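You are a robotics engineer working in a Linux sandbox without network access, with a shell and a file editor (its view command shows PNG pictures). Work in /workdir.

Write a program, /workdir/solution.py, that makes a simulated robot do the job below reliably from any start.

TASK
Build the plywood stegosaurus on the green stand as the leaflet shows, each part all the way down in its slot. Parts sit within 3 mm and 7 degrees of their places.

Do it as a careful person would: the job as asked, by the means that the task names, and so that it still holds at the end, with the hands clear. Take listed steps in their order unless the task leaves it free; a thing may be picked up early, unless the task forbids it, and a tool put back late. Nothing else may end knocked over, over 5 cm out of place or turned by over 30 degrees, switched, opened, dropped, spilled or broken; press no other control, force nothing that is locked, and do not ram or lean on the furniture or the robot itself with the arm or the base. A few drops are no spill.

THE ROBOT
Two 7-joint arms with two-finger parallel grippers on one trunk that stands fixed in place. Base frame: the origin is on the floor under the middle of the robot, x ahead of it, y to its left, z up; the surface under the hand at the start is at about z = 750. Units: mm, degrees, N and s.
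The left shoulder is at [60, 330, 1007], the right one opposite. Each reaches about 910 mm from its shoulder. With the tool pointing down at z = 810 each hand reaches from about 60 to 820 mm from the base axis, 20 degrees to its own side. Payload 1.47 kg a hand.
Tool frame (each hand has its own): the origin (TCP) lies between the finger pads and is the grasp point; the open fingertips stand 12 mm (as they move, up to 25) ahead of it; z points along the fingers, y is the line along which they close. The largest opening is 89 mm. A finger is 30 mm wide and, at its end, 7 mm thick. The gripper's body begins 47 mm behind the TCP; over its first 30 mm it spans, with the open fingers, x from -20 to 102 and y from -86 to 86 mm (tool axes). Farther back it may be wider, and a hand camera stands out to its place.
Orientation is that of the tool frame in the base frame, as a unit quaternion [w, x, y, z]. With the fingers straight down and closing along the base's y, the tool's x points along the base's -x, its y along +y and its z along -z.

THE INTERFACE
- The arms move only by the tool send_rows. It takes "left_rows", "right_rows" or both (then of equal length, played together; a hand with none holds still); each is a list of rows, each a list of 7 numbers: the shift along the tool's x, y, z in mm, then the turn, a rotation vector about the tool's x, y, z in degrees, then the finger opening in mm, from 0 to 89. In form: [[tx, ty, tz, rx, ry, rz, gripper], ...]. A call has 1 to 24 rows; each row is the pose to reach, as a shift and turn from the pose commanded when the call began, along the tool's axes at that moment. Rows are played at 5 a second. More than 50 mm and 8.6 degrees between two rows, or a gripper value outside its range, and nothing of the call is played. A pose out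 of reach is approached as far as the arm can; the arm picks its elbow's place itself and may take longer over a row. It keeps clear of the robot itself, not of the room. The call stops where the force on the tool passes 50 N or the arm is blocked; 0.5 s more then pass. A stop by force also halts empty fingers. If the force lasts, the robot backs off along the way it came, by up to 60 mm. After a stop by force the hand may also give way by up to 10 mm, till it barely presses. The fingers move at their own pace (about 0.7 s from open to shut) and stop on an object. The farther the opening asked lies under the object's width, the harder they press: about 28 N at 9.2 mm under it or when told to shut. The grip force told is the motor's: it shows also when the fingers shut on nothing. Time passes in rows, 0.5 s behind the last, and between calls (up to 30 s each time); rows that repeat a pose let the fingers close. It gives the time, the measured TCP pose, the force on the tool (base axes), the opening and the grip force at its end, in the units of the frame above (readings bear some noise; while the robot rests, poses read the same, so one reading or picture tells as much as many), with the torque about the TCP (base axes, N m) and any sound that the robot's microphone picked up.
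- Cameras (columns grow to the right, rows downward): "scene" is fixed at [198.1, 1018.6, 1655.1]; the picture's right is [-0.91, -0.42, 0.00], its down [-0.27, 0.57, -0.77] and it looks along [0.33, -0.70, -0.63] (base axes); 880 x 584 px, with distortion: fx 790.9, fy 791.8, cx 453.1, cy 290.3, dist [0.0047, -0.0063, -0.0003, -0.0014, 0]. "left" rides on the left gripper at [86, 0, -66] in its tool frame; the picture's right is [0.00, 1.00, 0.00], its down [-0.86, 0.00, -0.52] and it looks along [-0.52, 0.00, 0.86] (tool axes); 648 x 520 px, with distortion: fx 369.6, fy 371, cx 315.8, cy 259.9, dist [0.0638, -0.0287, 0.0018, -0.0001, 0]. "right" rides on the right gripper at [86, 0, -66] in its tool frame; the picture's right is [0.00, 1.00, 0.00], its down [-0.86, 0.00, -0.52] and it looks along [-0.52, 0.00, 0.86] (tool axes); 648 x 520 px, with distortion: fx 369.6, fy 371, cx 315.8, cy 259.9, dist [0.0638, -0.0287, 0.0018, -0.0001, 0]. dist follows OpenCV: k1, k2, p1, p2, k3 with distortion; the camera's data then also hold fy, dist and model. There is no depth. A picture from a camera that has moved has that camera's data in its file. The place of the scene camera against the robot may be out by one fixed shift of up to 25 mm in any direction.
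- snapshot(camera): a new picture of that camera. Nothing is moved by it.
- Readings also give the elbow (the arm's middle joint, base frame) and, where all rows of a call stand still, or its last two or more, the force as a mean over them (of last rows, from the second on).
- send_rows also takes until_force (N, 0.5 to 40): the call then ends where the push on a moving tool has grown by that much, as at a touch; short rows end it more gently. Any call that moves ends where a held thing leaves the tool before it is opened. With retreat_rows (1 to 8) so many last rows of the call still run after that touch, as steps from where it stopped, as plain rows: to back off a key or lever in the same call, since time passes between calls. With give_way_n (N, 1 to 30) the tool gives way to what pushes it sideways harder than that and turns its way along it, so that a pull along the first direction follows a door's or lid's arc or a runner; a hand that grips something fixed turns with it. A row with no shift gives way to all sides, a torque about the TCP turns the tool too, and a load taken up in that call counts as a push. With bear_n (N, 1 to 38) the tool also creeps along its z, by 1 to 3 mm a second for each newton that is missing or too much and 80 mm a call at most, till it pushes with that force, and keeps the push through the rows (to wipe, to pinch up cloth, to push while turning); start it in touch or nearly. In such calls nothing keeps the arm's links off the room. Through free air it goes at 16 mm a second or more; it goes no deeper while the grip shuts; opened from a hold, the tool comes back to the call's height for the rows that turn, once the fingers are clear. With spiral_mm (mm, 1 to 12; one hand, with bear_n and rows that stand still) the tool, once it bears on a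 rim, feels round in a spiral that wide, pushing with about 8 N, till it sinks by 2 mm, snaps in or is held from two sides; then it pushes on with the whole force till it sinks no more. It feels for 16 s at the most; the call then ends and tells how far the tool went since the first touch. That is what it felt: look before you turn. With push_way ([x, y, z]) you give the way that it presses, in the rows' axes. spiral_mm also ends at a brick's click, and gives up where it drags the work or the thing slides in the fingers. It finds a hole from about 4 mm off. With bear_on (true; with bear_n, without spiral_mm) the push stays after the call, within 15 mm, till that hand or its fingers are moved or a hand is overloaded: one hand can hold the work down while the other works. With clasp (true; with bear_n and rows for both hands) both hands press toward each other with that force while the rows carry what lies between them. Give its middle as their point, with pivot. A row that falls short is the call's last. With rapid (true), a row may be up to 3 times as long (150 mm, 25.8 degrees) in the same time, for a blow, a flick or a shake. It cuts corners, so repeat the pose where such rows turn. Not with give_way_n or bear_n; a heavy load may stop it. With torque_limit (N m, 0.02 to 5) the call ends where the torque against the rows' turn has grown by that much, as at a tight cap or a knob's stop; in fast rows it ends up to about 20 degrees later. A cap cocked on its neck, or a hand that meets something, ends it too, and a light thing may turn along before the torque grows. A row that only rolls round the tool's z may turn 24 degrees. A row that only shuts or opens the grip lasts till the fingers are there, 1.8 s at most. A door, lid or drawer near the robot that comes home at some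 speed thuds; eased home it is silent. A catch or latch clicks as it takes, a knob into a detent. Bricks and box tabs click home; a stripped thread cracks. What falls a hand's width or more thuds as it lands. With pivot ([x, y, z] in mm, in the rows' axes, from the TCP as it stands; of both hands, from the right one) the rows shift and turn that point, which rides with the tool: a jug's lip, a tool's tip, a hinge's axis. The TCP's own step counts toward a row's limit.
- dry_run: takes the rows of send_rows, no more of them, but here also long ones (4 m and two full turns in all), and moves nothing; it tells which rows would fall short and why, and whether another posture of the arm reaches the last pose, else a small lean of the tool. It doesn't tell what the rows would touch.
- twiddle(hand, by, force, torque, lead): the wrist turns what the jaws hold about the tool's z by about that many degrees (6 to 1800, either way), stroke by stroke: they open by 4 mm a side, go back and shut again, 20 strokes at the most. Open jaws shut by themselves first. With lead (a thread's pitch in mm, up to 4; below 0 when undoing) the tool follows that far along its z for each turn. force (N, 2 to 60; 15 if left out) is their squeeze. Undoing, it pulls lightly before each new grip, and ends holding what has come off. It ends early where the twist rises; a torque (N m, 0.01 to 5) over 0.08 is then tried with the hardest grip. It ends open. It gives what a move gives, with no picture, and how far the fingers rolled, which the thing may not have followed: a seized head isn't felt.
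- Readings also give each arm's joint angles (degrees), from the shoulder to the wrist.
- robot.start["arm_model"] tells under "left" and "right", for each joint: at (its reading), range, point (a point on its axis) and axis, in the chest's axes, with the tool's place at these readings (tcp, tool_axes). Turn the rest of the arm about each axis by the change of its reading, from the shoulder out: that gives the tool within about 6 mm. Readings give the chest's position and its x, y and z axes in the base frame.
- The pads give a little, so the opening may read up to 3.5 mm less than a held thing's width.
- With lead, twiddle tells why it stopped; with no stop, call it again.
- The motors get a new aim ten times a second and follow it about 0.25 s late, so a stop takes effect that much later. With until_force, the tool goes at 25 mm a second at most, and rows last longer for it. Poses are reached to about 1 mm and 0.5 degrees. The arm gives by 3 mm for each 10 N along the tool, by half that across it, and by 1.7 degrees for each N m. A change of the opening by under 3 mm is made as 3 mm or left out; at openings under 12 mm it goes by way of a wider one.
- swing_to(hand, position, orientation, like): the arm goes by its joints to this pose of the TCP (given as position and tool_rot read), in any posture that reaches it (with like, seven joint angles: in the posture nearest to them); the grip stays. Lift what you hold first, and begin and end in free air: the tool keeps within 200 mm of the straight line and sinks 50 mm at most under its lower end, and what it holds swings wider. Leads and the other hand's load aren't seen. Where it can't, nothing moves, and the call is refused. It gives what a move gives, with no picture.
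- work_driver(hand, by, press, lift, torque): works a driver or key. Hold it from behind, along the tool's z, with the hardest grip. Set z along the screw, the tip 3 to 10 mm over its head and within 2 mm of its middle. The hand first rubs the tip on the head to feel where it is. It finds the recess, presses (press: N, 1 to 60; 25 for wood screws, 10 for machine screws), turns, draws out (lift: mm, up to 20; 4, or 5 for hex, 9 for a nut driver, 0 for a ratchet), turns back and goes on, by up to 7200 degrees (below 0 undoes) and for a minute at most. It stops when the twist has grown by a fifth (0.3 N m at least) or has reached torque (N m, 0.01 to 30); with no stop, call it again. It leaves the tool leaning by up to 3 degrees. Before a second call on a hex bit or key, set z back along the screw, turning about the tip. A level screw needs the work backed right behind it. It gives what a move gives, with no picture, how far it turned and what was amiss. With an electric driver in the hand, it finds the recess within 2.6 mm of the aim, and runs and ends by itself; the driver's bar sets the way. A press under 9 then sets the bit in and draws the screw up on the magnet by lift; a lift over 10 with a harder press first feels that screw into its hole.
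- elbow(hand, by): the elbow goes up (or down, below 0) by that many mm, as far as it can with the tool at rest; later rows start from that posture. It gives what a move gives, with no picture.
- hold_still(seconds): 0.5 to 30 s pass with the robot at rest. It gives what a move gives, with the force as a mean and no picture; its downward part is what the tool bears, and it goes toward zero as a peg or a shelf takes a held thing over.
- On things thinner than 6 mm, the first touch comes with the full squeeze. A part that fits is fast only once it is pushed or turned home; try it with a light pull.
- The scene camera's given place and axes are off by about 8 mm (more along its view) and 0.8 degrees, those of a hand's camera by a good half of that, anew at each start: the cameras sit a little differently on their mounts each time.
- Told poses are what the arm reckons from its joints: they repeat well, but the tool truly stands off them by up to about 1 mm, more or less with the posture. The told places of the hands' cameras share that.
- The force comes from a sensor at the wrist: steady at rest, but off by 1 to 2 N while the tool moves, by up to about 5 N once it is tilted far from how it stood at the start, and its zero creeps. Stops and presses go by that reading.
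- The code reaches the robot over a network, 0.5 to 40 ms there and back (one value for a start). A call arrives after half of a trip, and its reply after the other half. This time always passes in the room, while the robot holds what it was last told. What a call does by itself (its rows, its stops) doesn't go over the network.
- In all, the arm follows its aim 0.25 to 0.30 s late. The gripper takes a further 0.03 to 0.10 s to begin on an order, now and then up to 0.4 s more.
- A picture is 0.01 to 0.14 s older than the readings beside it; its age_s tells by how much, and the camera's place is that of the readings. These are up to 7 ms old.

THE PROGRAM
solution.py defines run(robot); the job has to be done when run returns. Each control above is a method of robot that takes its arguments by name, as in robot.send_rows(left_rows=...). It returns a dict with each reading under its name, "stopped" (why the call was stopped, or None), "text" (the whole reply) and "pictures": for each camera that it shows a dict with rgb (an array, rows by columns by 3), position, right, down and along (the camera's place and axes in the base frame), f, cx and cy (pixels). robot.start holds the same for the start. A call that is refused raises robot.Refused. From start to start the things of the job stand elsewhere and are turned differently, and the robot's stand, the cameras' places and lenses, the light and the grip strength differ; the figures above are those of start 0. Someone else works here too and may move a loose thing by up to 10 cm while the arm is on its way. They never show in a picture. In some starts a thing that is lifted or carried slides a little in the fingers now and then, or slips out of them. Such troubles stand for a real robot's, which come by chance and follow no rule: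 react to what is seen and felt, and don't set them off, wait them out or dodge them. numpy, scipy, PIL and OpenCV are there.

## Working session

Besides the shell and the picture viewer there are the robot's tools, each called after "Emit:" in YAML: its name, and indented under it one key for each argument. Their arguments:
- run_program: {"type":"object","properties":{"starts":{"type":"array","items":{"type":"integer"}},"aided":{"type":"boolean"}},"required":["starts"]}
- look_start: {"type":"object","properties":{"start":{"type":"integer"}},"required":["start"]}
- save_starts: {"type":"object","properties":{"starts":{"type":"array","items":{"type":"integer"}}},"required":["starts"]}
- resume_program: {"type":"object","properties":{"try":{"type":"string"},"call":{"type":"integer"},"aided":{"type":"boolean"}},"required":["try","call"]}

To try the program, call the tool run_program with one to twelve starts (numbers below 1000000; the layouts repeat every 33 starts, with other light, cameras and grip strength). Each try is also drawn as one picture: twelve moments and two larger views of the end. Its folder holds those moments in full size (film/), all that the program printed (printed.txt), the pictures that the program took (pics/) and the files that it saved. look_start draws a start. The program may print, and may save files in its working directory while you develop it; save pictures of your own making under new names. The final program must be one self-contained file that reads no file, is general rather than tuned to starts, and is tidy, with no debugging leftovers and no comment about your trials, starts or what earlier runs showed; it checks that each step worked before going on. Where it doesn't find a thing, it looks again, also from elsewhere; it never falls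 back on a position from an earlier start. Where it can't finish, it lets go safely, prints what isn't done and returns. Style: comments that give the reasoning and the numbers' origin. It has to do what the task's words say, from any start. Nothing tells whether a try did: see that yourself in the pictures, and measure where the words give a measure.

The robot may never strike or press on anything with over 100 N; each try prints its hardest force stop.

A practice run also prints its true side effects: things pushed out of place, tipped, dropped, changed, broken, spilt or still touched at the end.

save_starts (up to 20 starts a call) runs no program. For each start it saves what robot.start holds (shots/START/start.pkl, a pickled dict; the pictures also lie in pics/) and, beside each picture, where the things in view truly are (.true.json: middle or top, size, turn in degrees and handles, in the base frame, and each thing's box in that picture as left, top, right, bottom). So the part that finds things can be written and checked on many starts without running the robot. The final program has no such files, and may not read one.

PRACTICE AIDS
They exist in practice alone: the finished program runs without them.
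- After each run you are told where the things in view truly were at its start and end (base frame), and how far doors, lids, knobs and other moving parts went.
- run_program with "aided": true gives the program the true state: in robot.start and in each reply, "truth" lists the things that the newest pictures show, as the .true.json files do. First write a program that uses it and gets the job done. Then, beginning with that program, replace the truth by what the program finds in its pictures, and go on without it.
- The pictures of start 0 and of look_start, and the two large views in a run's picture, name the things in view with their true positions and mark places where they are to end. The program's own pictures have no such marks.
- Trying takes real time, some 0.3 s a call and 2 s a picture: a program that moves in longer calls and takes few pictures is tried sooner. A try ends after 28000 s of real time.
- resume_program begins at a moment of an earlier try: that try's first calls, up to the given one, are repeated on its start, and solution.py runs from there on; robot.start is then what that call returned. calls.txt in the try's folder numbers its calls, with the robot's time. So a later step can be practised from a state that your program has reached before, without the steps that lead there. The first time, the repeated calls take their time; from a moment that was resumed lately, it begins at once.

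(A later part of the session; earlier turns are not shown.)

View /workdir/pics/a.png

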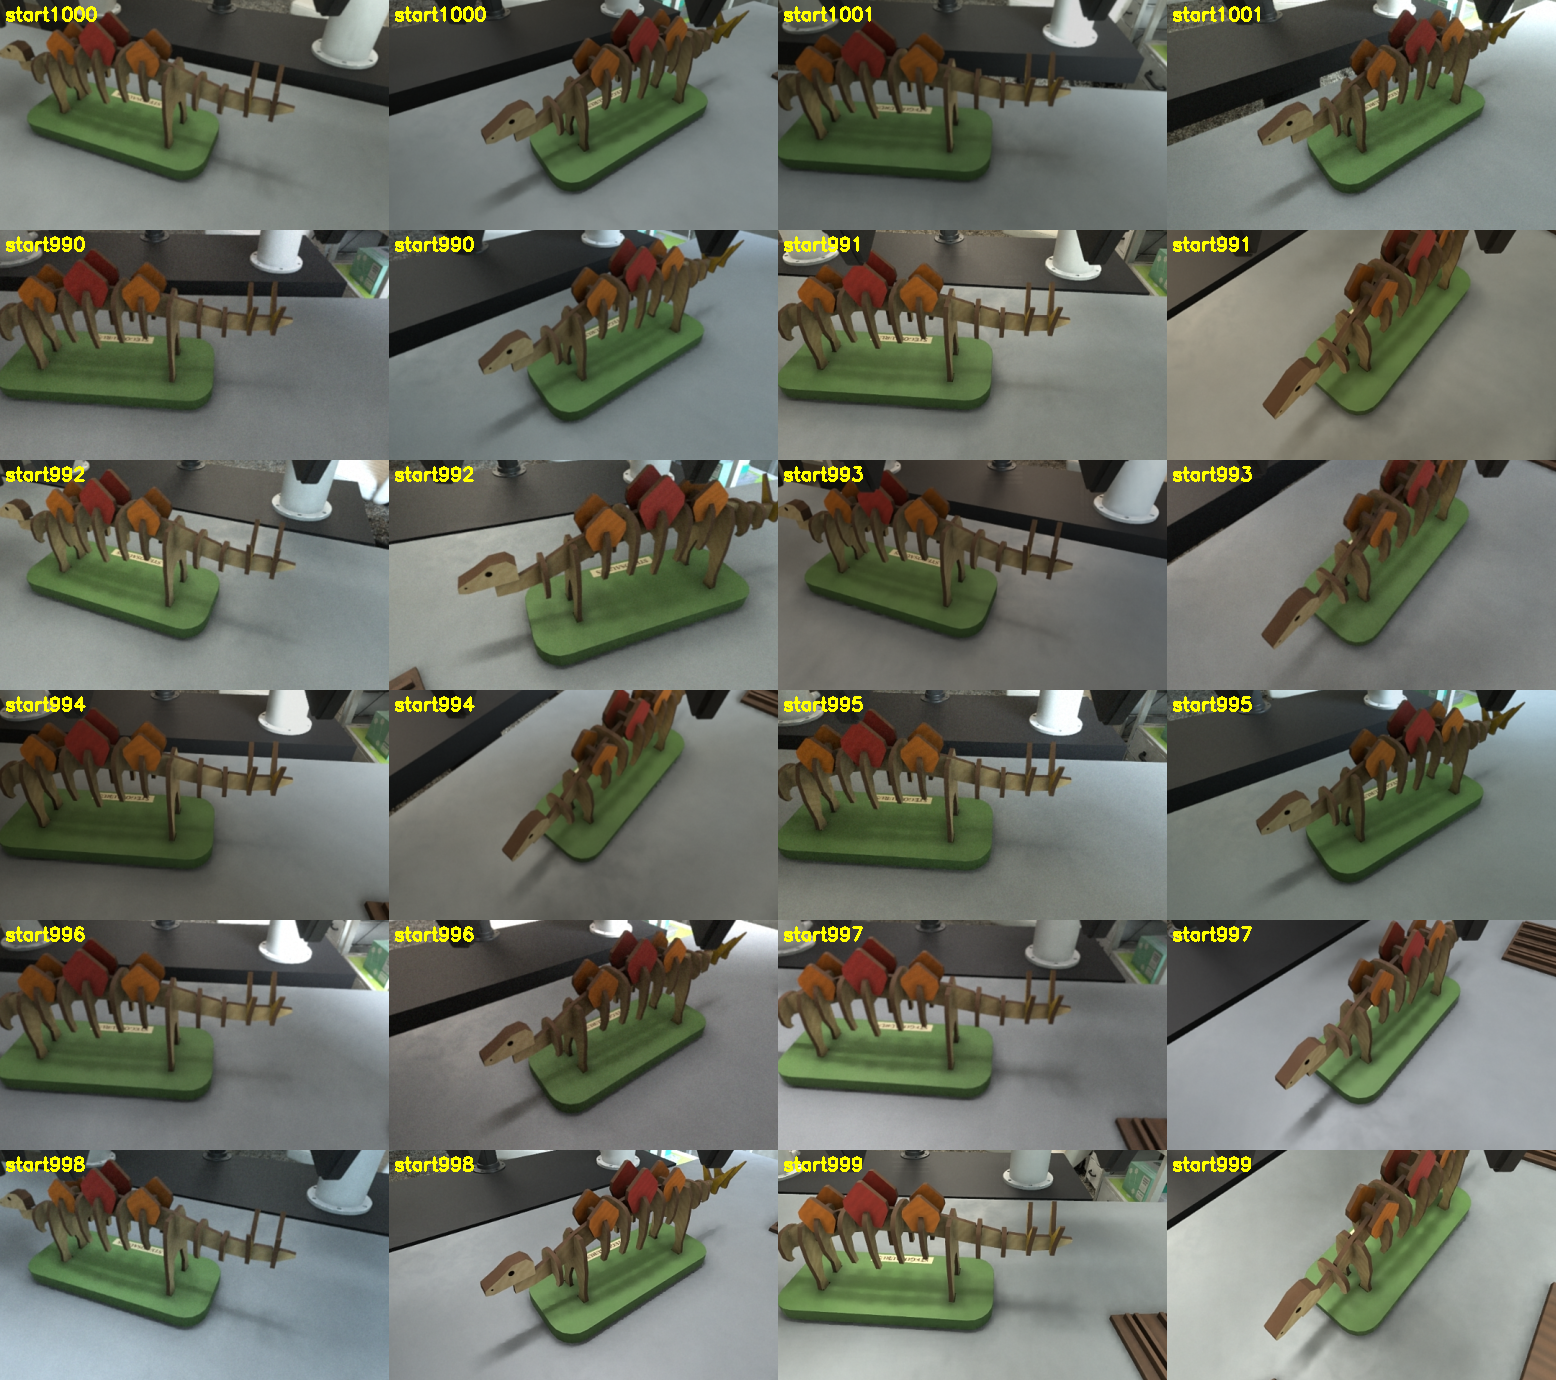

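Emit:
run_program:
  starts: [1002,1003,1004,1005,1006,1007,1008,1009,1010,1011,1012]

```text
start 1002: the program ran to its end; ended at 1687 s after 1133 calls; force stops 0; side effects: none; picture: runs/036_start1002/film.png
truly, at the start (base frame, mm): model stand middle [530.0, -21.0, 760.0], turned 143.0 degrees; hind leg frame middle [711.0, 477.0, 815.0], turned -5.0 degrees; foreleg frame middle [704.0, 397.0, 808.0], turned -5.0 degrees; short rib middle [517.0, 375.0, 787.0], turned -5.0 degrees; small back plate middle [605.0, -240.0, 779.0], turned -105.0 degrees; small back plate middle [632.0, -331.0, 779.0], turned -105.0 degrees; plain rib middle [620.0, 486.0, 790.0], turned -5.0 degrees; long rib middle [708.0, 437.0, 796.0], turned -5.0 degrees; large back plate middle [584.0, -317.0, 784.0], turned -105.0 degrees; large back plate middle [701.0, -266.0, 784.0], turned -105.0 degrees; plain rib middle [700.0, 358.0, 790.0], turned -5.0 degrees; short rib middle [616.0, 446.0, 787.0], turned -5.0 degrees; small back plate middle [653.0, -253.0, 779.0], turned -105.0 degrees; small back plate middle [680.0, -344.0, 779.0], turned -105.0 degrees; wide bone ring middle [521.0, 414.0, 777.0], turned -5.0 degrees; wide bone ring middle [609.0, 366.0, 777.0], turned -5.0 degrees
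truly, at the end (base frame, mm): model stand middle [441.0, 31.0, 760.0], turned -93.0 degrees; hind leg frame middle [446.0, 115.0, 817.0], turned -4.0 degrees; foreleg frame middle [436.0, -53.0, 810.0], turned -3.0 degrees; short rib middle [438.0, -25.0, 851.0], turned -3.0 degrees; small back plate middle [431.0, 89.0, 886.0], turned -94.0 degrees; small back plate middle [459.0, 86.0, 886.0], turned -95.0 degrees; plain rib middle [443.0, 60.0, 856.0], turned -4.0 degrees; long rib middle [441.0, 31.0, 853.0], turned -3.0 degrees; large back plate middle [428.0, 32.0, 894.0], turned -94.0 degrees; large back plate middle [456.0, 30.0, 894.0], turned -93.0 degrees; plain rib middle [439.0, 4.0, 853.0], turned -4.0 degrees; short rib middle [445.0, 87.0, 859.0], turned -5.0 degrees; small back plate middle [424.0, -24.0, 878.0], turned -93.0 degrees; small back plate middle [452.0, -25.0, 878.0], turned -93.0 degrees; wide bone ring middle [449.0, 147.0, 849.0], turned -3.0 degrees; wide bone ring middle [434.0, -82.0, 829.0], turned -3.0 degrees
the foreleg slipped out of the fingers; trying again
The stegosaurus is built.

start 1003: the program ran to its end; ended at 2718 s after 1728 calls; force stops 0; side effects: none; picture: runs/036_start1003/film.png
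truly, at the start (base frame, mm): model stand middle [487.0, 70.0, 760.0], turned -173.0 degrees; hind leg frame middle [698.0, 473.0, 815.0], turned 1.0 degrees; foreleg frame middle [700.0, 393.0, 808.0], turned 1.0 degrees; short rib middle [517.0, 349.0, 787.0], turned 1.0 degrees; small back plate middle [592.0, -253.0, 779.0], turned -85.0 degrees; small back plate middle [648.0, -329.0, 779.0], turned -85.0 degrees; plain rib middle [606.0, 471.0, 790.0], turned 1.0 degrees; long rib middle [699.0, 433.0, 796.0], turned 1.0 degrees; large back plate middle [599.0, -333.0, 784.0], turned -85.0 degrees; large back plate middle [692.0, -245.0, 784.0], turned -85.0 degrees; plain rib middle [701.0, 353.0, 790.0], turned 1.0 degrees; short rib middle [607.0, 431.0, 787.0], turned 1.0 degrees; small back plate middle [642.0, -249.0, 779.0], turned -85.0 degrees; small back plate middle [698.0, -325.0, 779.0], turned -85.0 degrees; wide bone ring middle [516.0, 389.0, 777.0], turned 1.0 degrees; wide bone ring middle [609.0, 351.0, 777.0], turned 1.0 degrees
truly, at the end (base frame, mm): model stand middle [449.0, 43.0, 760.0], turned -95.0 degrees; foreleg frame middle [442.0, -40.0, 810.0], turned -5.0 degrees; small back plate middle [526.0, 302.0, 752.0], turned 100.0 degrees; wide bone ring middle [511.0, 195.0, 770.0], turned 55.0 degrees; tail spike fork middle [723.0, -141.0, 768.0], turned -40.0 degrees; backbone middle [452.0, 72.0, 850.0], turned -95.0 degrees; skull middle [408.0, 441.0, 758.0], turned -68.0 degrees; bone rack middle [607.0, 410.0, 758.0], turned -89.0 degrees
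the skull doesn't go into its slot; trying again
the skull doesn't go into its slot; trying again
the right hand missed the backbone; trying again
the right hand missed the backbone; trying again
the right hand missed the backbone; trying again
the right hand missed the backbone; trying again
the backbone hasn't gone into its place
the backbone slipped out of the fingers
the right hand missed the backbone; trying again
the right hand missed the backbone; trying again
the right hand missed the backbone; trying again
the right hand missed the backbone; trying again
the backbone hasn't gone into its place
the stand can't be found
the stand can't be found
The stegosaurus is built.

start 1004: the program ran to its end; ended at 1661 s after 1149 calls; force stops 0; side effects: none; picture: runs/036_start1004/film.png
truly, at the start (base frame, mm): model stand middle [484.0, 34.0, 760.0], turned 164.0 degrees; hind leg frame middle [692.0, 477.0, 815.0], turned 2.0 degrees; foreleg frame middle [695.0, 397.0, 808.0], turned 2.0 degrees; short rib middle [513.0, 349.0, 787.0], turned 2.0 degrees; small back plate middle [567.0, -202.0, 779.0], turned -106.0 degrees; small back plate middle [593.0, -293.0, 779.0], turned -106.0 degrees; plain rib middle [600.0, 473.0, 790.0], turned 2.0 degrees; long rib middle [694.0, 437.0, 796.0], turned 2.0 degrees; large back plate middle [545.0, -279.0, 784.0], turned -106.0 degrees; large back plate middle [663.0, -230.0, 784.0], turned -106.0 degrees; plain rib middle [697.0, 357.0, 790.0], turned 2.0 degrees; short rib middle [602.0, 433.0, 787.0], turned 2.0 degrees; small back plate middle [615.0, -216.0, 779.0], turned -106.0 degrees; small back plate middle [641.0, -307.0, 779.0], turned -106.0 degrees; wide bone ring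 middle [512.0, 389.0, 777.0], turned 2.0 degrees; wide bone ring middle [605.0, 353.0, 777.0], turned 2.0 degrees
truly, at the end (base frame, mm): model stand middle [402.0, 51.0, 760.0], turned -88.0 degrees; hind leg frame middle [399.0, 135.0, 817.0], turned 2.0 degrees; foreleg frame middle [405.0, -33.0, 810.0], turned 2.0 degrees; short rib middle [404.0, -5.0, 851.0], turned 0.0 degrees; small back plate middle [386.0, 106.0, 886.0], turned -87.0 degrees; small back plate middle [414.0, 108.0, 886.0], turned -88.0 degrees; plain rib middle [401.0, 79.0, 856.0], turned 2.0 degrees; long rib middle [402.0, 51.0, 853.0], turned 1.0 degrees; large back plate middle [388.0, 51.0, 894.0], turned -88.0 degrees; large back plate middle [416.0, 52.0, 894.0], turned -89.0 degrees; plain rib middle [403.0, 23.0, 853.0], turned 2.0 degrees; short rib middle [400.0, 107.0, 859.0], turned 3.0 degrees; small back plate middle [390.0, -4.0, 878.0], turned -88.0 degrees; small back plate middle [418.0, -5.0, 878.0], turned -90.0 degrees; wide bone ring middle [398.0, 167.0, 849.0], turned 2.0 degrees; wide bone ring middle [406.0, -63.0, 829.0], turned 2.0 degrees
the backbone slipped out of the fingers; trying again
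The stegosaurus is built.

start 1005: the program ran to its end; ended at 1589 s after 1137 calls; force stops 0; side effects: none; picture: runs/036_start1005/film.png
truly, at the start (base frame, mm): model stand middle [529.0, 124.0, 760.0], turned -87.0 degrees; hind leg frame middle [716.0, 493.0, 815.0], turned 1.0 degrees; foreleg frame middle [718.0, 413.0, 808.0], turned 1.0 degrees; short rib middle [535.0, 368.0, 787.0], turned 1.0 degrees; small back plate middle [482.0, -239.0, 779.0], turned -66.0 degrees; small back plate middle [560.0, -292.0, 779.0], turned -66.0 degrees; plain rib middle [624.0, 491.0, 790.0], turned 1.0 degrees; long rib middle [717.0, 453.0, 796.0], turned 1.0 degrees; large back plate middle [514.0, -312.0, 784.0], turned -66.0 degrees; large back plate middle [573.0, -198.0, 784.0], turned -66.0 degrees; plain rib middle [719.0, 373.0, 790.0], turned 1.0 degrees; short rib middle [625.0, 451.0, 787.0], turned 1.0 degrees; small back plate middle [527.0, -219.0, 779.0], turned -66.0 degrees; small back plate middle [606.0, -271.0, 779.0], turned -66.0 degrees; wide bone ring middle [534.0, 408.0, 777.0], turned 1.0 degrees; wide bone ring middle [627.0, 371.0, 777.0], turned 1.0 degrees
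truly, at the end (base frame, mm): model stand middle [447.0, 31.0, 760.0], turned -88.0 degrees; hind leg frame middle [444.0, 115.0, 817.0], turned 2.0 degrees; foreleg frame middle [451.0, -53.0, 810.0], turned 3.0 degrees; short rib middle [450.0, -25.0, 851.0], turned 2.0 degrees; small back plate middle [431.0, 86.0, 886.0], turned -85.0 degrees; small back plate middle [459.0, 88.0, 886.0], turned -88.0 degrees; plain rib middle [446.0, 59.0, 856.0], turned 3.0 degrees; long rib middle [448.0, 31.0, 853.0], turned 2.0 degrees; large back plate middle [434.0, 31.0, 894.0], turned -87.0 degrees; large back plate middle [462.0, 32.0, 894.0], turned -88.0 degrees; plain rib middle [449.0, 3.0, 853.0], turned 3.0 degrees; short rib middle [445.0, 87.0, 859.0], turned 5.0 degrees; small back plate middle [436.0, -25.0, 878.0], turned -88.0 degrees; small back plate middle [464.0, -24.0, 878.0], turned -88.0 degrees; wide bone ring middle [442.0, 147.0, 849.0], turned 2.0 degrees; wide bone ring middle [452.0, -83.0, 829.0], turned 3.0 degrees
the hind leg slipped out of the fingers; trying again
the skull slipped out of the fingers; trying again
The stegosaurus is built.

start 1006: the program ran to its end; ended at 1685 s after 1156 calls; force stops 0; side effects: none; picture: runs/036_start1006/film.png
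truly, at the start (base frame, mm): model stand middle [480.0, 88.0, 760.0], turned -108.0 degrees; hind leg frame middle [652.0, 538.0, 815.0], turned 3.0 degrees; foreleg frame middle [656.0, 459.0, 808.0], turned 3.0 degrees; short rib middle [475.0, 409.0, 787.0], turned 3.0 degrees; small back plate middle [518.0, -126.0, 779.0], turned -95.0 degrees; small back plate middle [561.0, -209.0, 779.0], turned -95.0 degrees; plain rib middle [560.0, 534.0, 790.0], turned 3.0 degrees; long rib middle [654.0, 498.0, 796.0], turned 3.0 degrees; large back plate middle [511.0, -206.0, 784.0], turned -95.0 degrees; large back plate middle [617.0, -134.0, 784.0], turned -95.0 degrees; plain rib middle [658.0, 419.0, 790.0], turned 3.0 degrees; short rib middle [562.0, 494.0, 787.0], turned 3.0 degrees; small back plate middle [567.0, -130.0, 779.0], turned -95.0 degrees; small back plate middle [611.0, -213.0, 779.0], turned -95.0 degrees; wide bone ring middle [473.0, 449.0, 777.0], turned 3.0 degrees; wide bone ring middle [567.0, 414.0, 777.0], turned 3.0 degrees
truly, at the end (base frame, mm): model stand middle [389.0, 131.0, 760.0], turned -91.0 degrees; hind leg frame middle [390.0, 216.0, 817.0], turned -1.0 degrees; foreleg frame middle [388.0, 48.0, 810.0], turned -1.0 degrees; short rib middle [389.0, 76.0, 851.0], turned -1.0 degrees; small back plate middle [376.0, 188.0, 886.0], turned -91.0 degrees; small back plate middle [404.0, 188.0, 886.0], turned 89.0 degrees; plain rib middle [390.0, 160.0, 856.0], turned -1.0 degrees; long rib middle [389.0, 132.0, 853.0], turned -2.0 degrees; large back plate middle [375.0, 133.0, 894.0], turned -91.0 degrees; large back plate middle [404.0, 131.0, 894.0], turned -92.0 degrees; plain rib middle [389.0, 104.0, 853.0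], turned -1.0 degrees; short rib middle [390.0, 188.0, 859.0], turned -1.0 degrees; small back plate middle [375.0, 76.0, 878.0], turned -90.0 degrees; small back plate middle [403.0, 76.0, 878.0], turned -92.0 degrees; wide bone ring middle [391.0, 248.0, 849.0], turned -1.0 degrees; wide bone ring middle [387.0, 18.0, 829.0], turned -1.0 degrees
the small plate slipped out of the fingers; trying again
The stegosaurus is built.

start 1007: the program ran to its end; ended at 2246 s after 1476 calls; force stops 0; side effects: none; picture: runs/036_start1007/film.png
truly, at the start (base frame, mm): model stand middle [530.0, 22.0, 760.0], turned -142.0 degrees; hind leg frame middle [739.0, 484.0, 815.0], turned 4.0 degrees; foreleg frame middle [744.0, 405.0, 808.0], turned 4.0 degrees; short rib middle [563.0, 353.0, 787.0], turned 4.0 degrees; small back plate middle [600.0, -222.0, 779.0], turned -86.0 degrees; small back plate middle [655.0, -299.0, 779.0], turned -86.0 degrees; plain rib middle [647.0, 479.0, 790.0], turned 4.0 degrees; long rib middle [742.0, 445.0, 796.0], turned 4.0 degrees; large back plate middle [605.0, -302.0, 784.0], turned -86.0 degrees; large back plate middle [700.0, -215.0, 784.0], turned -86.0 degrees; plain rib middle [747.0, 365.0, 790.0], turned 4.0 degrees; short rib middle [650.0, 439.0, 787.0], turned 4.0 degrees; small back plate middle [650.0, -219.0, 779.0], turned -86.0 degrees; small back plate middle [705.0, -295.0, 779.0], turned -86.0 degrees; wide bone ring middle [561.0, 393.0, 777.0], turned 4.0 degrees; wide bone ring middle [655.0, 359.0, 777.0], turned 4.0 degrees
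truly, at the end (base frame, mm): model stand middle [439.0, 33.0, 760.0], turned -86.0 degrees; hind leg frame middle [434.0, 117.0, 817.0], turned 4.0 degrees; foreleg frame middle [444.0, -51.0, 810.0], turned 3.0 degrees; short rib middle [442.0, -23.0, 851.0], turned 3.0 degrees; small back plate middle [422.0, 88.0, 886.0], turned -87.0 degrees; small back plate middle [450.0, 89.0, 886.0], turned -86.0 degrees; plain rib middle [437.0, 61.0, 856.0], turned 3.0 degrees; long rib middle [439.0, 33.0, 853.0], turned 4.0 degrees; large back plate middle [425.0, 32.0, 894.0], turned -87.0 degrees; large back plate middle [453.0, 34.0, 894.0], turned -86.0 degrees; plain rib middle [441.0, 5.0, 853.0], turned 3.0 degrees; short rib middle [436.0, 89.0, 859.0], turned 3.0 degrees; small back plate middle [428.0, -24.0, 878.0], turned -87.0 degrees; small back plate middle [456.0, -22.0, 878.0], turned -87.0 degrees; wide bone ring middle [432.0, 149.0, 849.0], turned 3.0 degrees; wide bone ring middle [446.0, -81.0, 829.0], turned 4.0 degrees
the plain rib slipped out of the fingers; trying again
the plain rib slipped out of the fingers; trying again
the plain rib slipped out of the fingers; trying again
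the short rib slipped out of the fingers; trying again
the short rib slipped out of the fingers; trying again
there was no way to grip the short rib; trying again
the left hand didn't get through; trying again
the short rib hasn't gone into its place
there was no way to grip the short rib; trying again
the fingers missed the short rib; trying again
The stegosaurus is built.

start 1008: the program ran to its end; ended at 1556 s after 1079 calls; force stops 0; side effects: none; picture: runs/036_start1008/film.png
truly, at the start (base frame, mm): model stand middle [642.0, 249.0, 760.0], turned -109.0 degrees; hind leg frame middle [800.0, 574.0, 815.0], turned -2.0 degrees; foreleg frame middle [798.0, 494.0, 808.0], turned -2.0 degrees; short rib middle [613.0, 460.0, 787.0], turned -2.0 degrees; small back plate middle [624.0, -140.0, 779.0], turned -67.0 degrees; small back plate middle [701.0, -195.0, 779.0], turned -67.0 degrees; plain rib middle [708.0, 577.0, 790.0], turned -2.0 degrees; long rib middle [799.0, 534.0, 796.0], turned -2.0 degrees; large back plate middle [655.0, -214.0, 784.0], turned -67.0 degrees; large back plate middle [716.0, -102.0, 784.0], turned -67.0 degrees; plain rib middle [796.0, 454.0, 790.0], turned -2.0 degrees; short rib middle [707.0, 537.0, 787.0], turned -2.0 degrees; small back plate middle [670.0, -121.0, 779.0], turned -67.0 degrees; small back plate middle [747.0, -175.0, 779.0], turned -67.0 degrees; wide bone ring middle [614.0, 500.0, 777.0], turned -2.0 degrees; wide bone ring middle [704.0, 457.0, 777.0], turned -2.0 degrees
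truly, at the end (base frame, mm): model stand middle [441.0, 45.0, 760.0], turned -88.0 degrees; hind leg frame middle [438.0, 129.0, 817.0], turned 2.0 degrees; foreleg frame middle [445.0, -39.0, 810.0], turned 2.0 degrees; short rib middle [444.0, -10.0, 851.0], turned 2.0 degrees; small back plate middle [426.0, 101.0, 886.0], turned -89.0 degrees; small back plate middle [454.0, 102.0, 886.0], turned -87.0 degrees; plain rib middle [440.0, 73.0, 856.0], turned 3.0 degrees; long rib middle [442.0, 45.0, 853.0], turned 4.0 degrees; large back plate middle [428.0, 44.0, 894.0], turned -88.0 degrees; large back plate middle [456.0, 46.0, 894.0], turned -86.0 degrees; plain rib middle [443.0, 17.0, 853.0], turned 3.0 degrees; short rib middle [440.0, 101.0, 859.0], turned 1.0 degrees; small back plate middle [430.0, -11.0, 878.0], turned -88.0 degrees; small back plate middle [458.0, -10.0, 878.0], turned -88.0 degrees; wide bone ring middle [437.0, 161.0, 849.0], turned 2.0 degrees; wide bone ring middle [447.0, -69.0, 829.0], turned 2.0 degrees
The stegosaurus is built.

start 1009: the program ran to its end; ended at 1652 s after 1106 calls; force stops 0; side effects: none; picture: runs/036_start1009/film.png
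truly, at the start (base frame, mm): model stand middle [538.0, 115.0, 760.0], turned 79.0 degrees; hind leg frame middle [689.0, 492.0, 815.0], turned 0.0 degrees; foreleg frame middle [689.0, 412.0, 808.0], turned 0.0 degrees; short rib middle [505.0, 372.0, 787.0], turned 0.0 degrees; small back plate middle [583.0, -221.0, 779.0], turned -82.0 degrees; small back plate middle [644.0, -294.0, 779.0], turned -82.0 degrees; plain rib middle [597.0, 492.0, 790.0], turned 0.0 degrees; long rib middle [689.0, 452.0, 796.0], turned 0.0 degrees; large back plate middle [594.0, -301.0, 784.0], turned -82.0 degrees; large back plate middle [682.0, -208.0, 784.0], turned -82.0 degrees; plain rib middle [689.0, 372.0, 790.0], turned 0.0 degrees; short rib middle [597.0, 452.0, 787.0], turned 0.0 degrees; small back plate middle [633.0, -215.0, 779.0], turned -82.0 degrees; small back plate middle [693.0, -287.0, 779.0], turned -82.0 degrees; wide bone ring middle [505.0, 412.0, 777.0], turned 0.0 degrees; wide bone ring middle [597.0, 372.0, 777.0], turned 0.0 degrees
truly, at the end (base frame, mm): model stand middle [448.0, 60.0, 760.0], turned -93.0 degrees; hind leg frame middle [453.0, 144.0, 817.0], turned -4.0 degrees; foreleg frame middle [442.0, -24.0, 810.0], turned -3.0 degrees; short rib middle [444.0, 4.0, 851.0], turned -8.0 degrees; small back plate middle [438.0, 117.0, 886.0], turned -93.0 degrees; small back plate middle [466.0, 115.0, 886.0], turned -95.0 degrees; plain rib middle [450.0, 88.0, 856.0], turned -4.0 degrees; long rib middle [448.0, 60.0, 853.0], turned -4.0 degrees; large back plate middle [434.0, 61.0, 894.0], turned -94.0 degrees; large back plate middle [462.0, 59.0, 894.0], turned -94.0 degrees; plain rib middle [446.0, 32.0, 853.0], turned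 -4.0 degrees; short rib middle [452.0, 116.0, 859.0], turned -5.0 degrees; small back plate middle [430.0, 6.0, 878.0], turned -94.0 degrees; small back plate middle [458.0, 3.0, 878.0], turned -98.0 degrees; wide bone ring middle [456.0, 176.0, 849.0], turned -4.0 degrees; wide bone ring middle [440.0, -53.0, 829.0], turned -4.0 degrees
The stegosaurus is built.

start 1010: the program ran to its end; ended at 1695 s after 1181 calls; force stops 0; side effects: none; picture: runs/036_start1010/film.png
truly, at the start (base frame, mm): model stand middle [494.0, 143.0, 760.0], turned 59.0 degrees; hind leg frame middle [681.0, 466.0, 815.0], turned -4.0 degrees; foreleg frame middle [676.0, 386.0, 808.0], turned -4.0 degrees; short rib middle [490.0, 358.0, 787.0], turned -4.0 degrees; small back plate middle [567.0, -272.0, 779.0], turned -58.0 degrees; small back plate middle [652.0, -314.0, 779.0], turned -58.0 degrees; plain rib middle [589.0, 472.0, 790.0], turned -4.0 degrees; long rib middle [678.0, 426.0, 796.0], turned -4.0 degrees; large back plate middle [609.0, -340.0, 784.0], turned -58.0 degrees; large back plate middle [652.0, -219.0, 784.0], turned -58.0 degrees; plain rib middle [673.0, 346.0, 790.0], turned -4.0 degrees; short rib middle [587.0, 432.0, 787.0], turned -4.0 degrees; small back plate middle [610.0, -245.0, 779.0], turned -58.0 degrees; small back plate middle [694.0, -287.0, 779.0], turned -58.0 degrees; wide bone ring middle [492.0, 398.0, 777.0], turned -4.0 degrees; wide bone ring middle [581.0, 352.0, 777.0], turned -4.0 degrees
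truly, at the end (base frame, mm): model stand middle [440.0, 22.0, 760.0], turned -90.0 degrees; hind leg frame middle [440.0, 105.0, 817.0], turned 0.0 degrees; foreleg frame middle [441.0, -63.0, 810.0], turned 0.0 degrees; short rib middle [441.0, -34.0, 851.0], turned -1.0 degrees; small back plate middle [426.0, 78.0, 886.0], turned -91.0 degrees; small back plate middle [454.0, 77.0, 886.0], turned -88.0 degrees; plain rib middle [440.0, 49.0, 856.0], turned 0.0 degrees; long rib middle [440.0, 22.0, 853.0], turned 0.0 degrees; large back plate middle [426.0, 22.0, 894.0], turned -89.0 degrees; large back plate middle [454.0, 22.0, 894.0], turned -91.0 degrees; plain rib middle [441.0, -7.0, 853.0], turned 0.0 degrees; short rib middle [440.0, 77.0, 859.0], turned -1.0 degrees; small back plate middle [427.0, -34.0, 878.0], turned -90.0 degrees; small back plate middle [455.0, -35.0, 878.0], turned -91.0 degrees; wide bone ring middle [439.0, 138.0, 849.0], turned 0.0 degrees; wide bone ring middle [441.0, -92.0, 829.0], turned 0.0 degrees
the small plate slipped out of the fingers; trying again
The stegosaurus is built.

start 1011: the program ran to its end; ended at 1719 s after 1146 calls; force stops 0; side effects: none; picture: runs/036_start1011/film.png
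truly, at the start (base frame, mm): model stand middle [566.0, 3.0, 760.0], turned 124.0 degrees; hind leg frame middle [749.0, 466.0, 815.0], turned -3.0 degrees; foreleg frame middle [745.0, 386.0, 808.0], turned -3.0 degrees; short rib middle [559.0, 354.0, 787.0], turned -3.0 degrees; small back plate middle [625.0, -234.0, 779.0], turned -84.0 degrees; small back plate middle [684.0, -308.0, 779.0], turned -84.0 degrees; plain rib middle [657.0, 470.0, 790.0], turned -3.0 degrees; long rib middle [747.0, 426.0, 796.0], turned -3.0 degrees; large back plate middle [634.0, -313.0, 784.0], turned -84.0 degrees; large back plate middle [725.0, -223.0, 784.0], turned -84.0 degrees; plain rib middle [743.0, 346.0, 790.0], turned -3.0 degrees; short rib middle [655.0, 430.0, 787.0], turned -3.0 degrees; small back plate middle [675.0, -228.0, 779.0], turned -84.0 degrees; small back plate middle [733.0, -302.0, 779.0], turned -84.0 degrees; wide bone ring middle [561.0, 394.0, 777.0], turned -3.0 degrees; wide bone ring middle [651.0, 350.0, 777.0], turned -3.0 degrees
truly, at the end (base frame, mm): model stand middle [443.0, 29.0, 760.0], turned -91.0 degrees; hind leg frame middle [445.0, 113.0, 817.0], turned -1.0 degrees; foreleg frame middle [441.0, -55.0, 810.0], turned -1.0 degrees; short rib middle [442.0, -27.0, 851.0], turned -1.0 degrees; small back plate middle [431.0, 86.0, 886.0], turned -91.0 degrees; small back plate middle [459.0, 85.0, 886.0], turned -92.0 degrees; plain rib middle [444.0, 57.0, 856.0], turned -1.0 degrees; long rib middle [443.0, 29.0, 853.0], turned -1.0 degrees; large back plate middle [429.0, 30.0, 894.0], turned -91.0 degrees; large back plate middle [457.0, 29.0, 894.0], turned -92.0 degrees; plain rib middle [443.0, 1.0, 853.0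], turned -1.0 degrees; short rib middle [445.0, 85.0, 859.0], turned -2.0 degrees; small back plate middle [428.0, -26.0, 878.0], turned -91.0 degrees; small back plate middle [456.0, -27.0, 878.0], turned -91.0 degrees; wide bone ring middle [446.0, 145.0, 849.0], turned -1.0 degrees; wide bone ring middle [441.0, -85.0, 829.0], turned -1.0 degrees
the small plate slipped out of the fingers; trying again
The stegosaurus is built.

start 1012: the program ran to its end; ended at 1653 s after 1111 calls; force stops 0; side effects: none; picture: runs/036_start1012/film.png
truly, at the start (base frame, mm): model stand middle [492.0, 183.0, 760.0], turned 173.0 degrees; hind leg frame middle [728.0, 537.0, 815.0], turned -1.0 degrees; foreleg frame middle [727.0, 457.0, 808.0], turned -1.0 degrees; short rib middle [542.0, 419.0, 787.0], turned -1.0 degrees; small back plate middle [577.0, -176.0, 779.0], turned -111.0 degrees; small back plate middle [595.0, -269.0, 779.0], turned -111.0 degrees; plain rib middle [636.0, 538.0, 790.0], turned -1.0 degrees; long rib middle [727.0, 497.0, 796.0], turned -1.0 degrees; large back plate middle [548.0, -251.0, 784.0], turned -111.0 degrees; large back plate middle [670.0, -212.0, 784.0], turned -111.0 degrees; plain rib middle [726.0, 417.0, 790.0], turned -1.0 degrees; short rib middle [635.0, 498.0, 787.0], turned -1.0 degrees; small back plate middle [624.0, -194.0, 779.0], turned -111.0 degrees; small back plate middle [641.0, -287.0, 779.0], turned -111.0 degrees; wide bone ring middle [543.0, 459.0, 777.0], turned -1.0 degrees; wide bone ring middle [634.0, 418.0, 777.0], turned -1.0 degrees
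truly, at the end (base frame, mm): model stand middle [421.0, 29.0, 760.0], turned -89.0 degrees; hind leg frame middle [420.0, 113.0, 817.0], turned 1.0 degrees; foreleg frame middle [422.0, -55.0, 810.0], turned 1.0 degrees; short rib middle [421.0, -27.0, 851.0], turned 2.0 degrees; small back plate middle [407.0, 85.0, 886.0], turned -89.0 degrees; small back plate middle [435.0, 85.0, 886.0], turned -90.0 degrees; plain rib middle [421.0, 57.0, 856.0], turned 1.0 degrees; long rib middle [421.0, 29.0, 853.0], turned 0.0 degrees; large back plate middle [407.0, 29.0, 894.0], turned -90.0 degrees; large back plate middle [435.0, 29.0, 894.0], turned -90.0 degrees; plain rib middle [421.0, 1.0, 853.0], turned 1.0 degrees; short rib middle [420.0, 85.0, 859.0], turned 1.0 degrees; small back plate middle [407.0, -28.0, 878.0], turned -89.0 degrees; small back plate middle [436.0, -27.0, 878.0], turned -88.0 degrees; wide bone ring middle [419.0, 145.0, 849.0], turned 0.0 degrees; wide bone ring middle [422.0, -85.0, 829.0], turned 1.0 degrees
The stegosaurus is built.
```

```bash
cd /workdir; ls runs/036_start1003; wc -l runs/036_start1003/calls.txt; sed -n 1090,1130p runs/036_start1003/calls.txt | cut -c1-220; ls runs/036_start1003/pics | grep png | sort -n | tr '\n' ' ' | tail -c 3500; cat dev/mont.py
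```

```text
calls.txt
film
film.png
pics
printed.txt
solution.py
1726 runs/036_start1003/calls.txt
1090 1567.9 s snapshot
1091 1570.3 s send_rows
1092 1571.1 s send_rows
1093 1572.8 s send_rows
1094 1573.9 s hold_still
1095 1573.9 s snapshot
1096 1575.7 s send_rows
1097 1576.7 s hold_still
1098 1576.7 s snapshot
1099 1578.9 s send_rows
1100 1579.7 s send_rows
1101 1581.4 s send_rows
1102 1582.5 s hold_still
1103 1582.5 s snapshot
1104 1584.2 s send_rows
1105 1585.3 s hold_still
1106 1585.3 s snapshot
1107 1587.5 s send_rows
1108 1588.2 s send_rows
1109 1590.0 s send_rows
1110 1591.0 s hold_still
1111 1591.0 s snapshot
1112 1592.8 s send_rows
1113 1593.8 s hold_still
1114 1593.8 s snapshot
1115 1596.0 s send_rows
1116 1596.8 s send_rows
1117 1598.3 s send_rows
1118 1599.6 s send_rows
1119 1600.7 s hold_still
1120 1600.7 s snapshot
1121 1602.7 s send_rows
1122 1604.3 s send_rows
1123 1605.3 s hold_still
1124 1605.3 s snapshot
1125 1606.4 s hold_still
1126 1606.4 s snapshot
1127 1608.8 s send_rows
1128 1610.6 s send_rows
1129 1611.6 s hold_still
1130 1611.6 s snapshot
left.png 682_left.png 692_right.png 696_right.png 699_left.png 703_right.png 706_right.png 709_right.png 712_right.png 714_left.png 718_right.png 720_left.png 726_left.png 731_left.png 742_right.png 746_right.png 748_left.png 752_right.png 755_right.png 758_right.png 761_right.png 763_left.png 767_right.png 769_left.png 773_right.png 778_right.png 792_left.png 796_left.png 798_right.png 803_left.png 805_right.png 809_left.png 811_right.png 817_right.png 823_right.png 836_left.png 840_left.png 842_right.png 845_left.png 847_right.png 852_left.png 854_right.png 858_left.png 860_right.png 867_right.png 872_right.png 882_left.png 886_left.png 888_right.png 893_left.png 895_right.png 899_left.png 901_right.png 908_right.png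 913_right.png 926_left.png 930_left.png 932_right.png 937_left.png 939_right.png 943_left.png 945_right.png 952_right.png 957_right.png 969_left.png 973_left.png 975_right.png 980_left.png 982_right.png 986_left.png 988_right.png 995_right.png 1000_right.png 1012_left.png 1016_left.png 1018_right.png 1023_left.png 1025_right.png 1029_left.png 1031_right.png 1037_right.png 1042_right.png 1047_right.png 1052_right.png 1057_right.png 1062_right.png 1074_left.png 1078_left.png 1080_right.png 1083_left.png 1085_right.png 1090_left.png 1096_left.png 1102_left.png 1108_left.png 1111_left.png 1116_left.png 1119_left.png 1123_left.png 1125_right.png 1128_left.png 1130_right.png 1134_left.png 1137_left.png 1140_left.png 1145_left.png 1148_left.png 1151_left.png 1156_left.png 1159_left.png 1165_left.png 1168_left.png 1173_left.png 1176_left.png 1182_left.png 1186_left.png 1188_right.png 1192_left.png 1195_left.png 1198_left.png 1206_left.png 1211_left.png 1214_left.png 1219_left.png 1223_left.png 1225_right.png 1228_left.png 1230_right.png 1233_left.png 1235_right.png 1242_left.png 1247_left.png 1249_right.png 1252_left.png 1254_right.png 1258_left.png 1261_left.png 1264_left.png 1267_left.png 1269_right.png 1273_left.png 1275_right.png 1280_left.png 1284_left.png 1290_right.png 1294_right.png 1298_left.png 1303_left.png 1314_left.png 1321_left.png 1323_right.png 1326_left.png 1328_right.png 1338_left.png 1343_left.png 1345_right.png 1348_left.png 1350_right.png 1360_left.png 1365_left.png 1367_right.png 1370_left.png 1372_right.png 1383_left.png 1389_left.png 1391_right.png 1394_left.png 1396_right.png 1413_left.png 1417_left.png 1422_right.png 1426_right.png 1430_left.png 1434_left.png 1439_left.png 1445_left.png 1450_left.png 1455_left.png 1466_left.png 1473_left.png 1475_right.png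 1478_left.png 1480_right.png 1489_left.png 1495_left.png 1497_right.png 1500_left.png 1502_right.png 1510_left.png 1520_left.png 1522_right.png 1526_left.png 1528_right.png 1538_left.png 1544_left.png 1546_right.png 1549_left.png 1551_right.png 1566_left.png 1571_left.png 1576_right.png 1580_right.png 1584_left.png 1588_left.png 1593_left.png 1598_left.png 1603_left.png 1608_left.png 1619_left.png 1626_left.png 1628_right.png 1631_left.png 1633_right.png 1648_left.png 1653_left.png 1655_right.png 1664_left.png 1666_right.png 1670_left.png 1672_right.png 1677_left.png 1682_left.png 1688_right.png 1692_right.png 1696_left.png 1700_right.png 1704_left.png 1710_right.png 1714_left.png 1718_right.png 1722_left.png 1726_right.png 1731_left.png 1735_right.png 1739_left.png 1743_left.png 1747_right.png 1751_right.png 1755_left.png 1759_right.png 1763_left.png 1769_right.png 1773_left.png 1777_right.png 1781_left.png 1786_right.png 1792_left.png 1796_right.png import sys,cv2,numpy as np,glob
def mont(files,cols=3,scale=1.0,flip=True,out='/workdir/pics/a.png'):
    ims=[]
    for f in files:
        im=cv2.imread(f)
        if flip and 'scene' not in f: im=im[::-1,::-1].copy()
        if im.shape[1]!=648: im=cv2.resize(im,(648,520))
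        im=cv2.resize(im,None,fx=scale,fy=scale,interpolation=cv2.INTER_CUBIC if scale>1 else cv2.INTER_AREA)
        cv2.putText(im,f.split('/')[-1][:-4],(5,im.shape[0]-8),0,0.6,(0,255,255),2)
        ims.append(im)
    while len(ims)%cols: ims.append(ims[0]*0)
    cv2.imwrite(out,np.vstack([np.hstack(ims[i:i+cols]) for i in range(0,len(ims),cols)]))
if __name__=='__main__':
    run=sys.argv[1]; cols=int(sys.argv[2]); sc=float(sys.argv[3]); out=sys.argv[4]
    fs=[]
    for n in sys.argv[5:]: fs+=sorted(glob.glob(f'/workdir/runs/{run}*/pics/{int(n):03d}_*.png'))
    mont(fs,cols,sc,out='/workdir/pics/'+out+'.png')
```

View /workdir/runs/036_start1003/film.png

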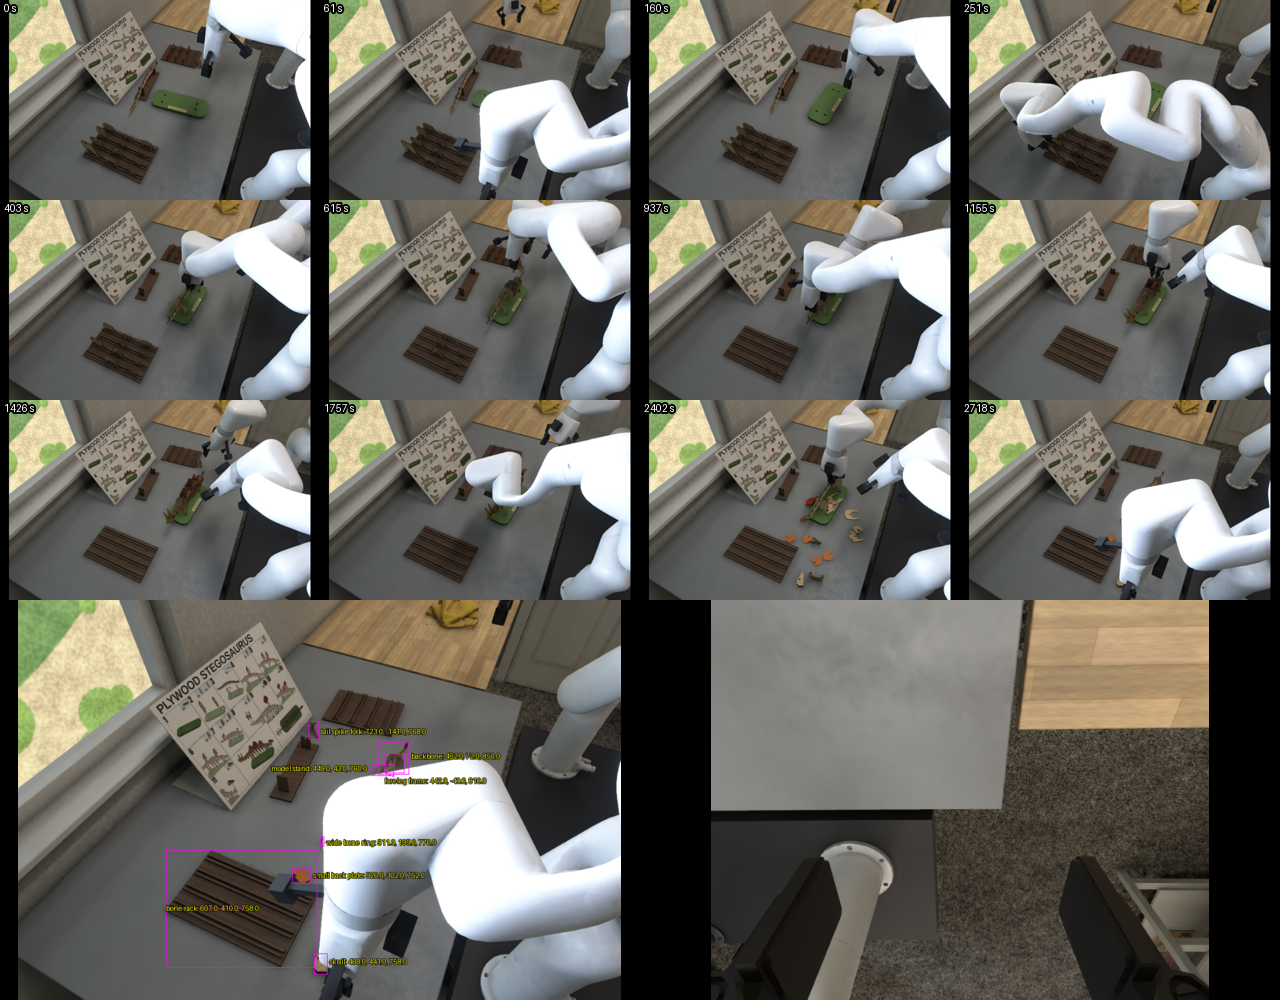

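```bash
cd /workdir && python3 dev/mont.py 036_start1003 4 0.6 a 1083 1090 1096 1123 1128 1182 1186 1223 1228 1264 1267 1273 1280 1284 1290 1294
```

```text
(no output)
```

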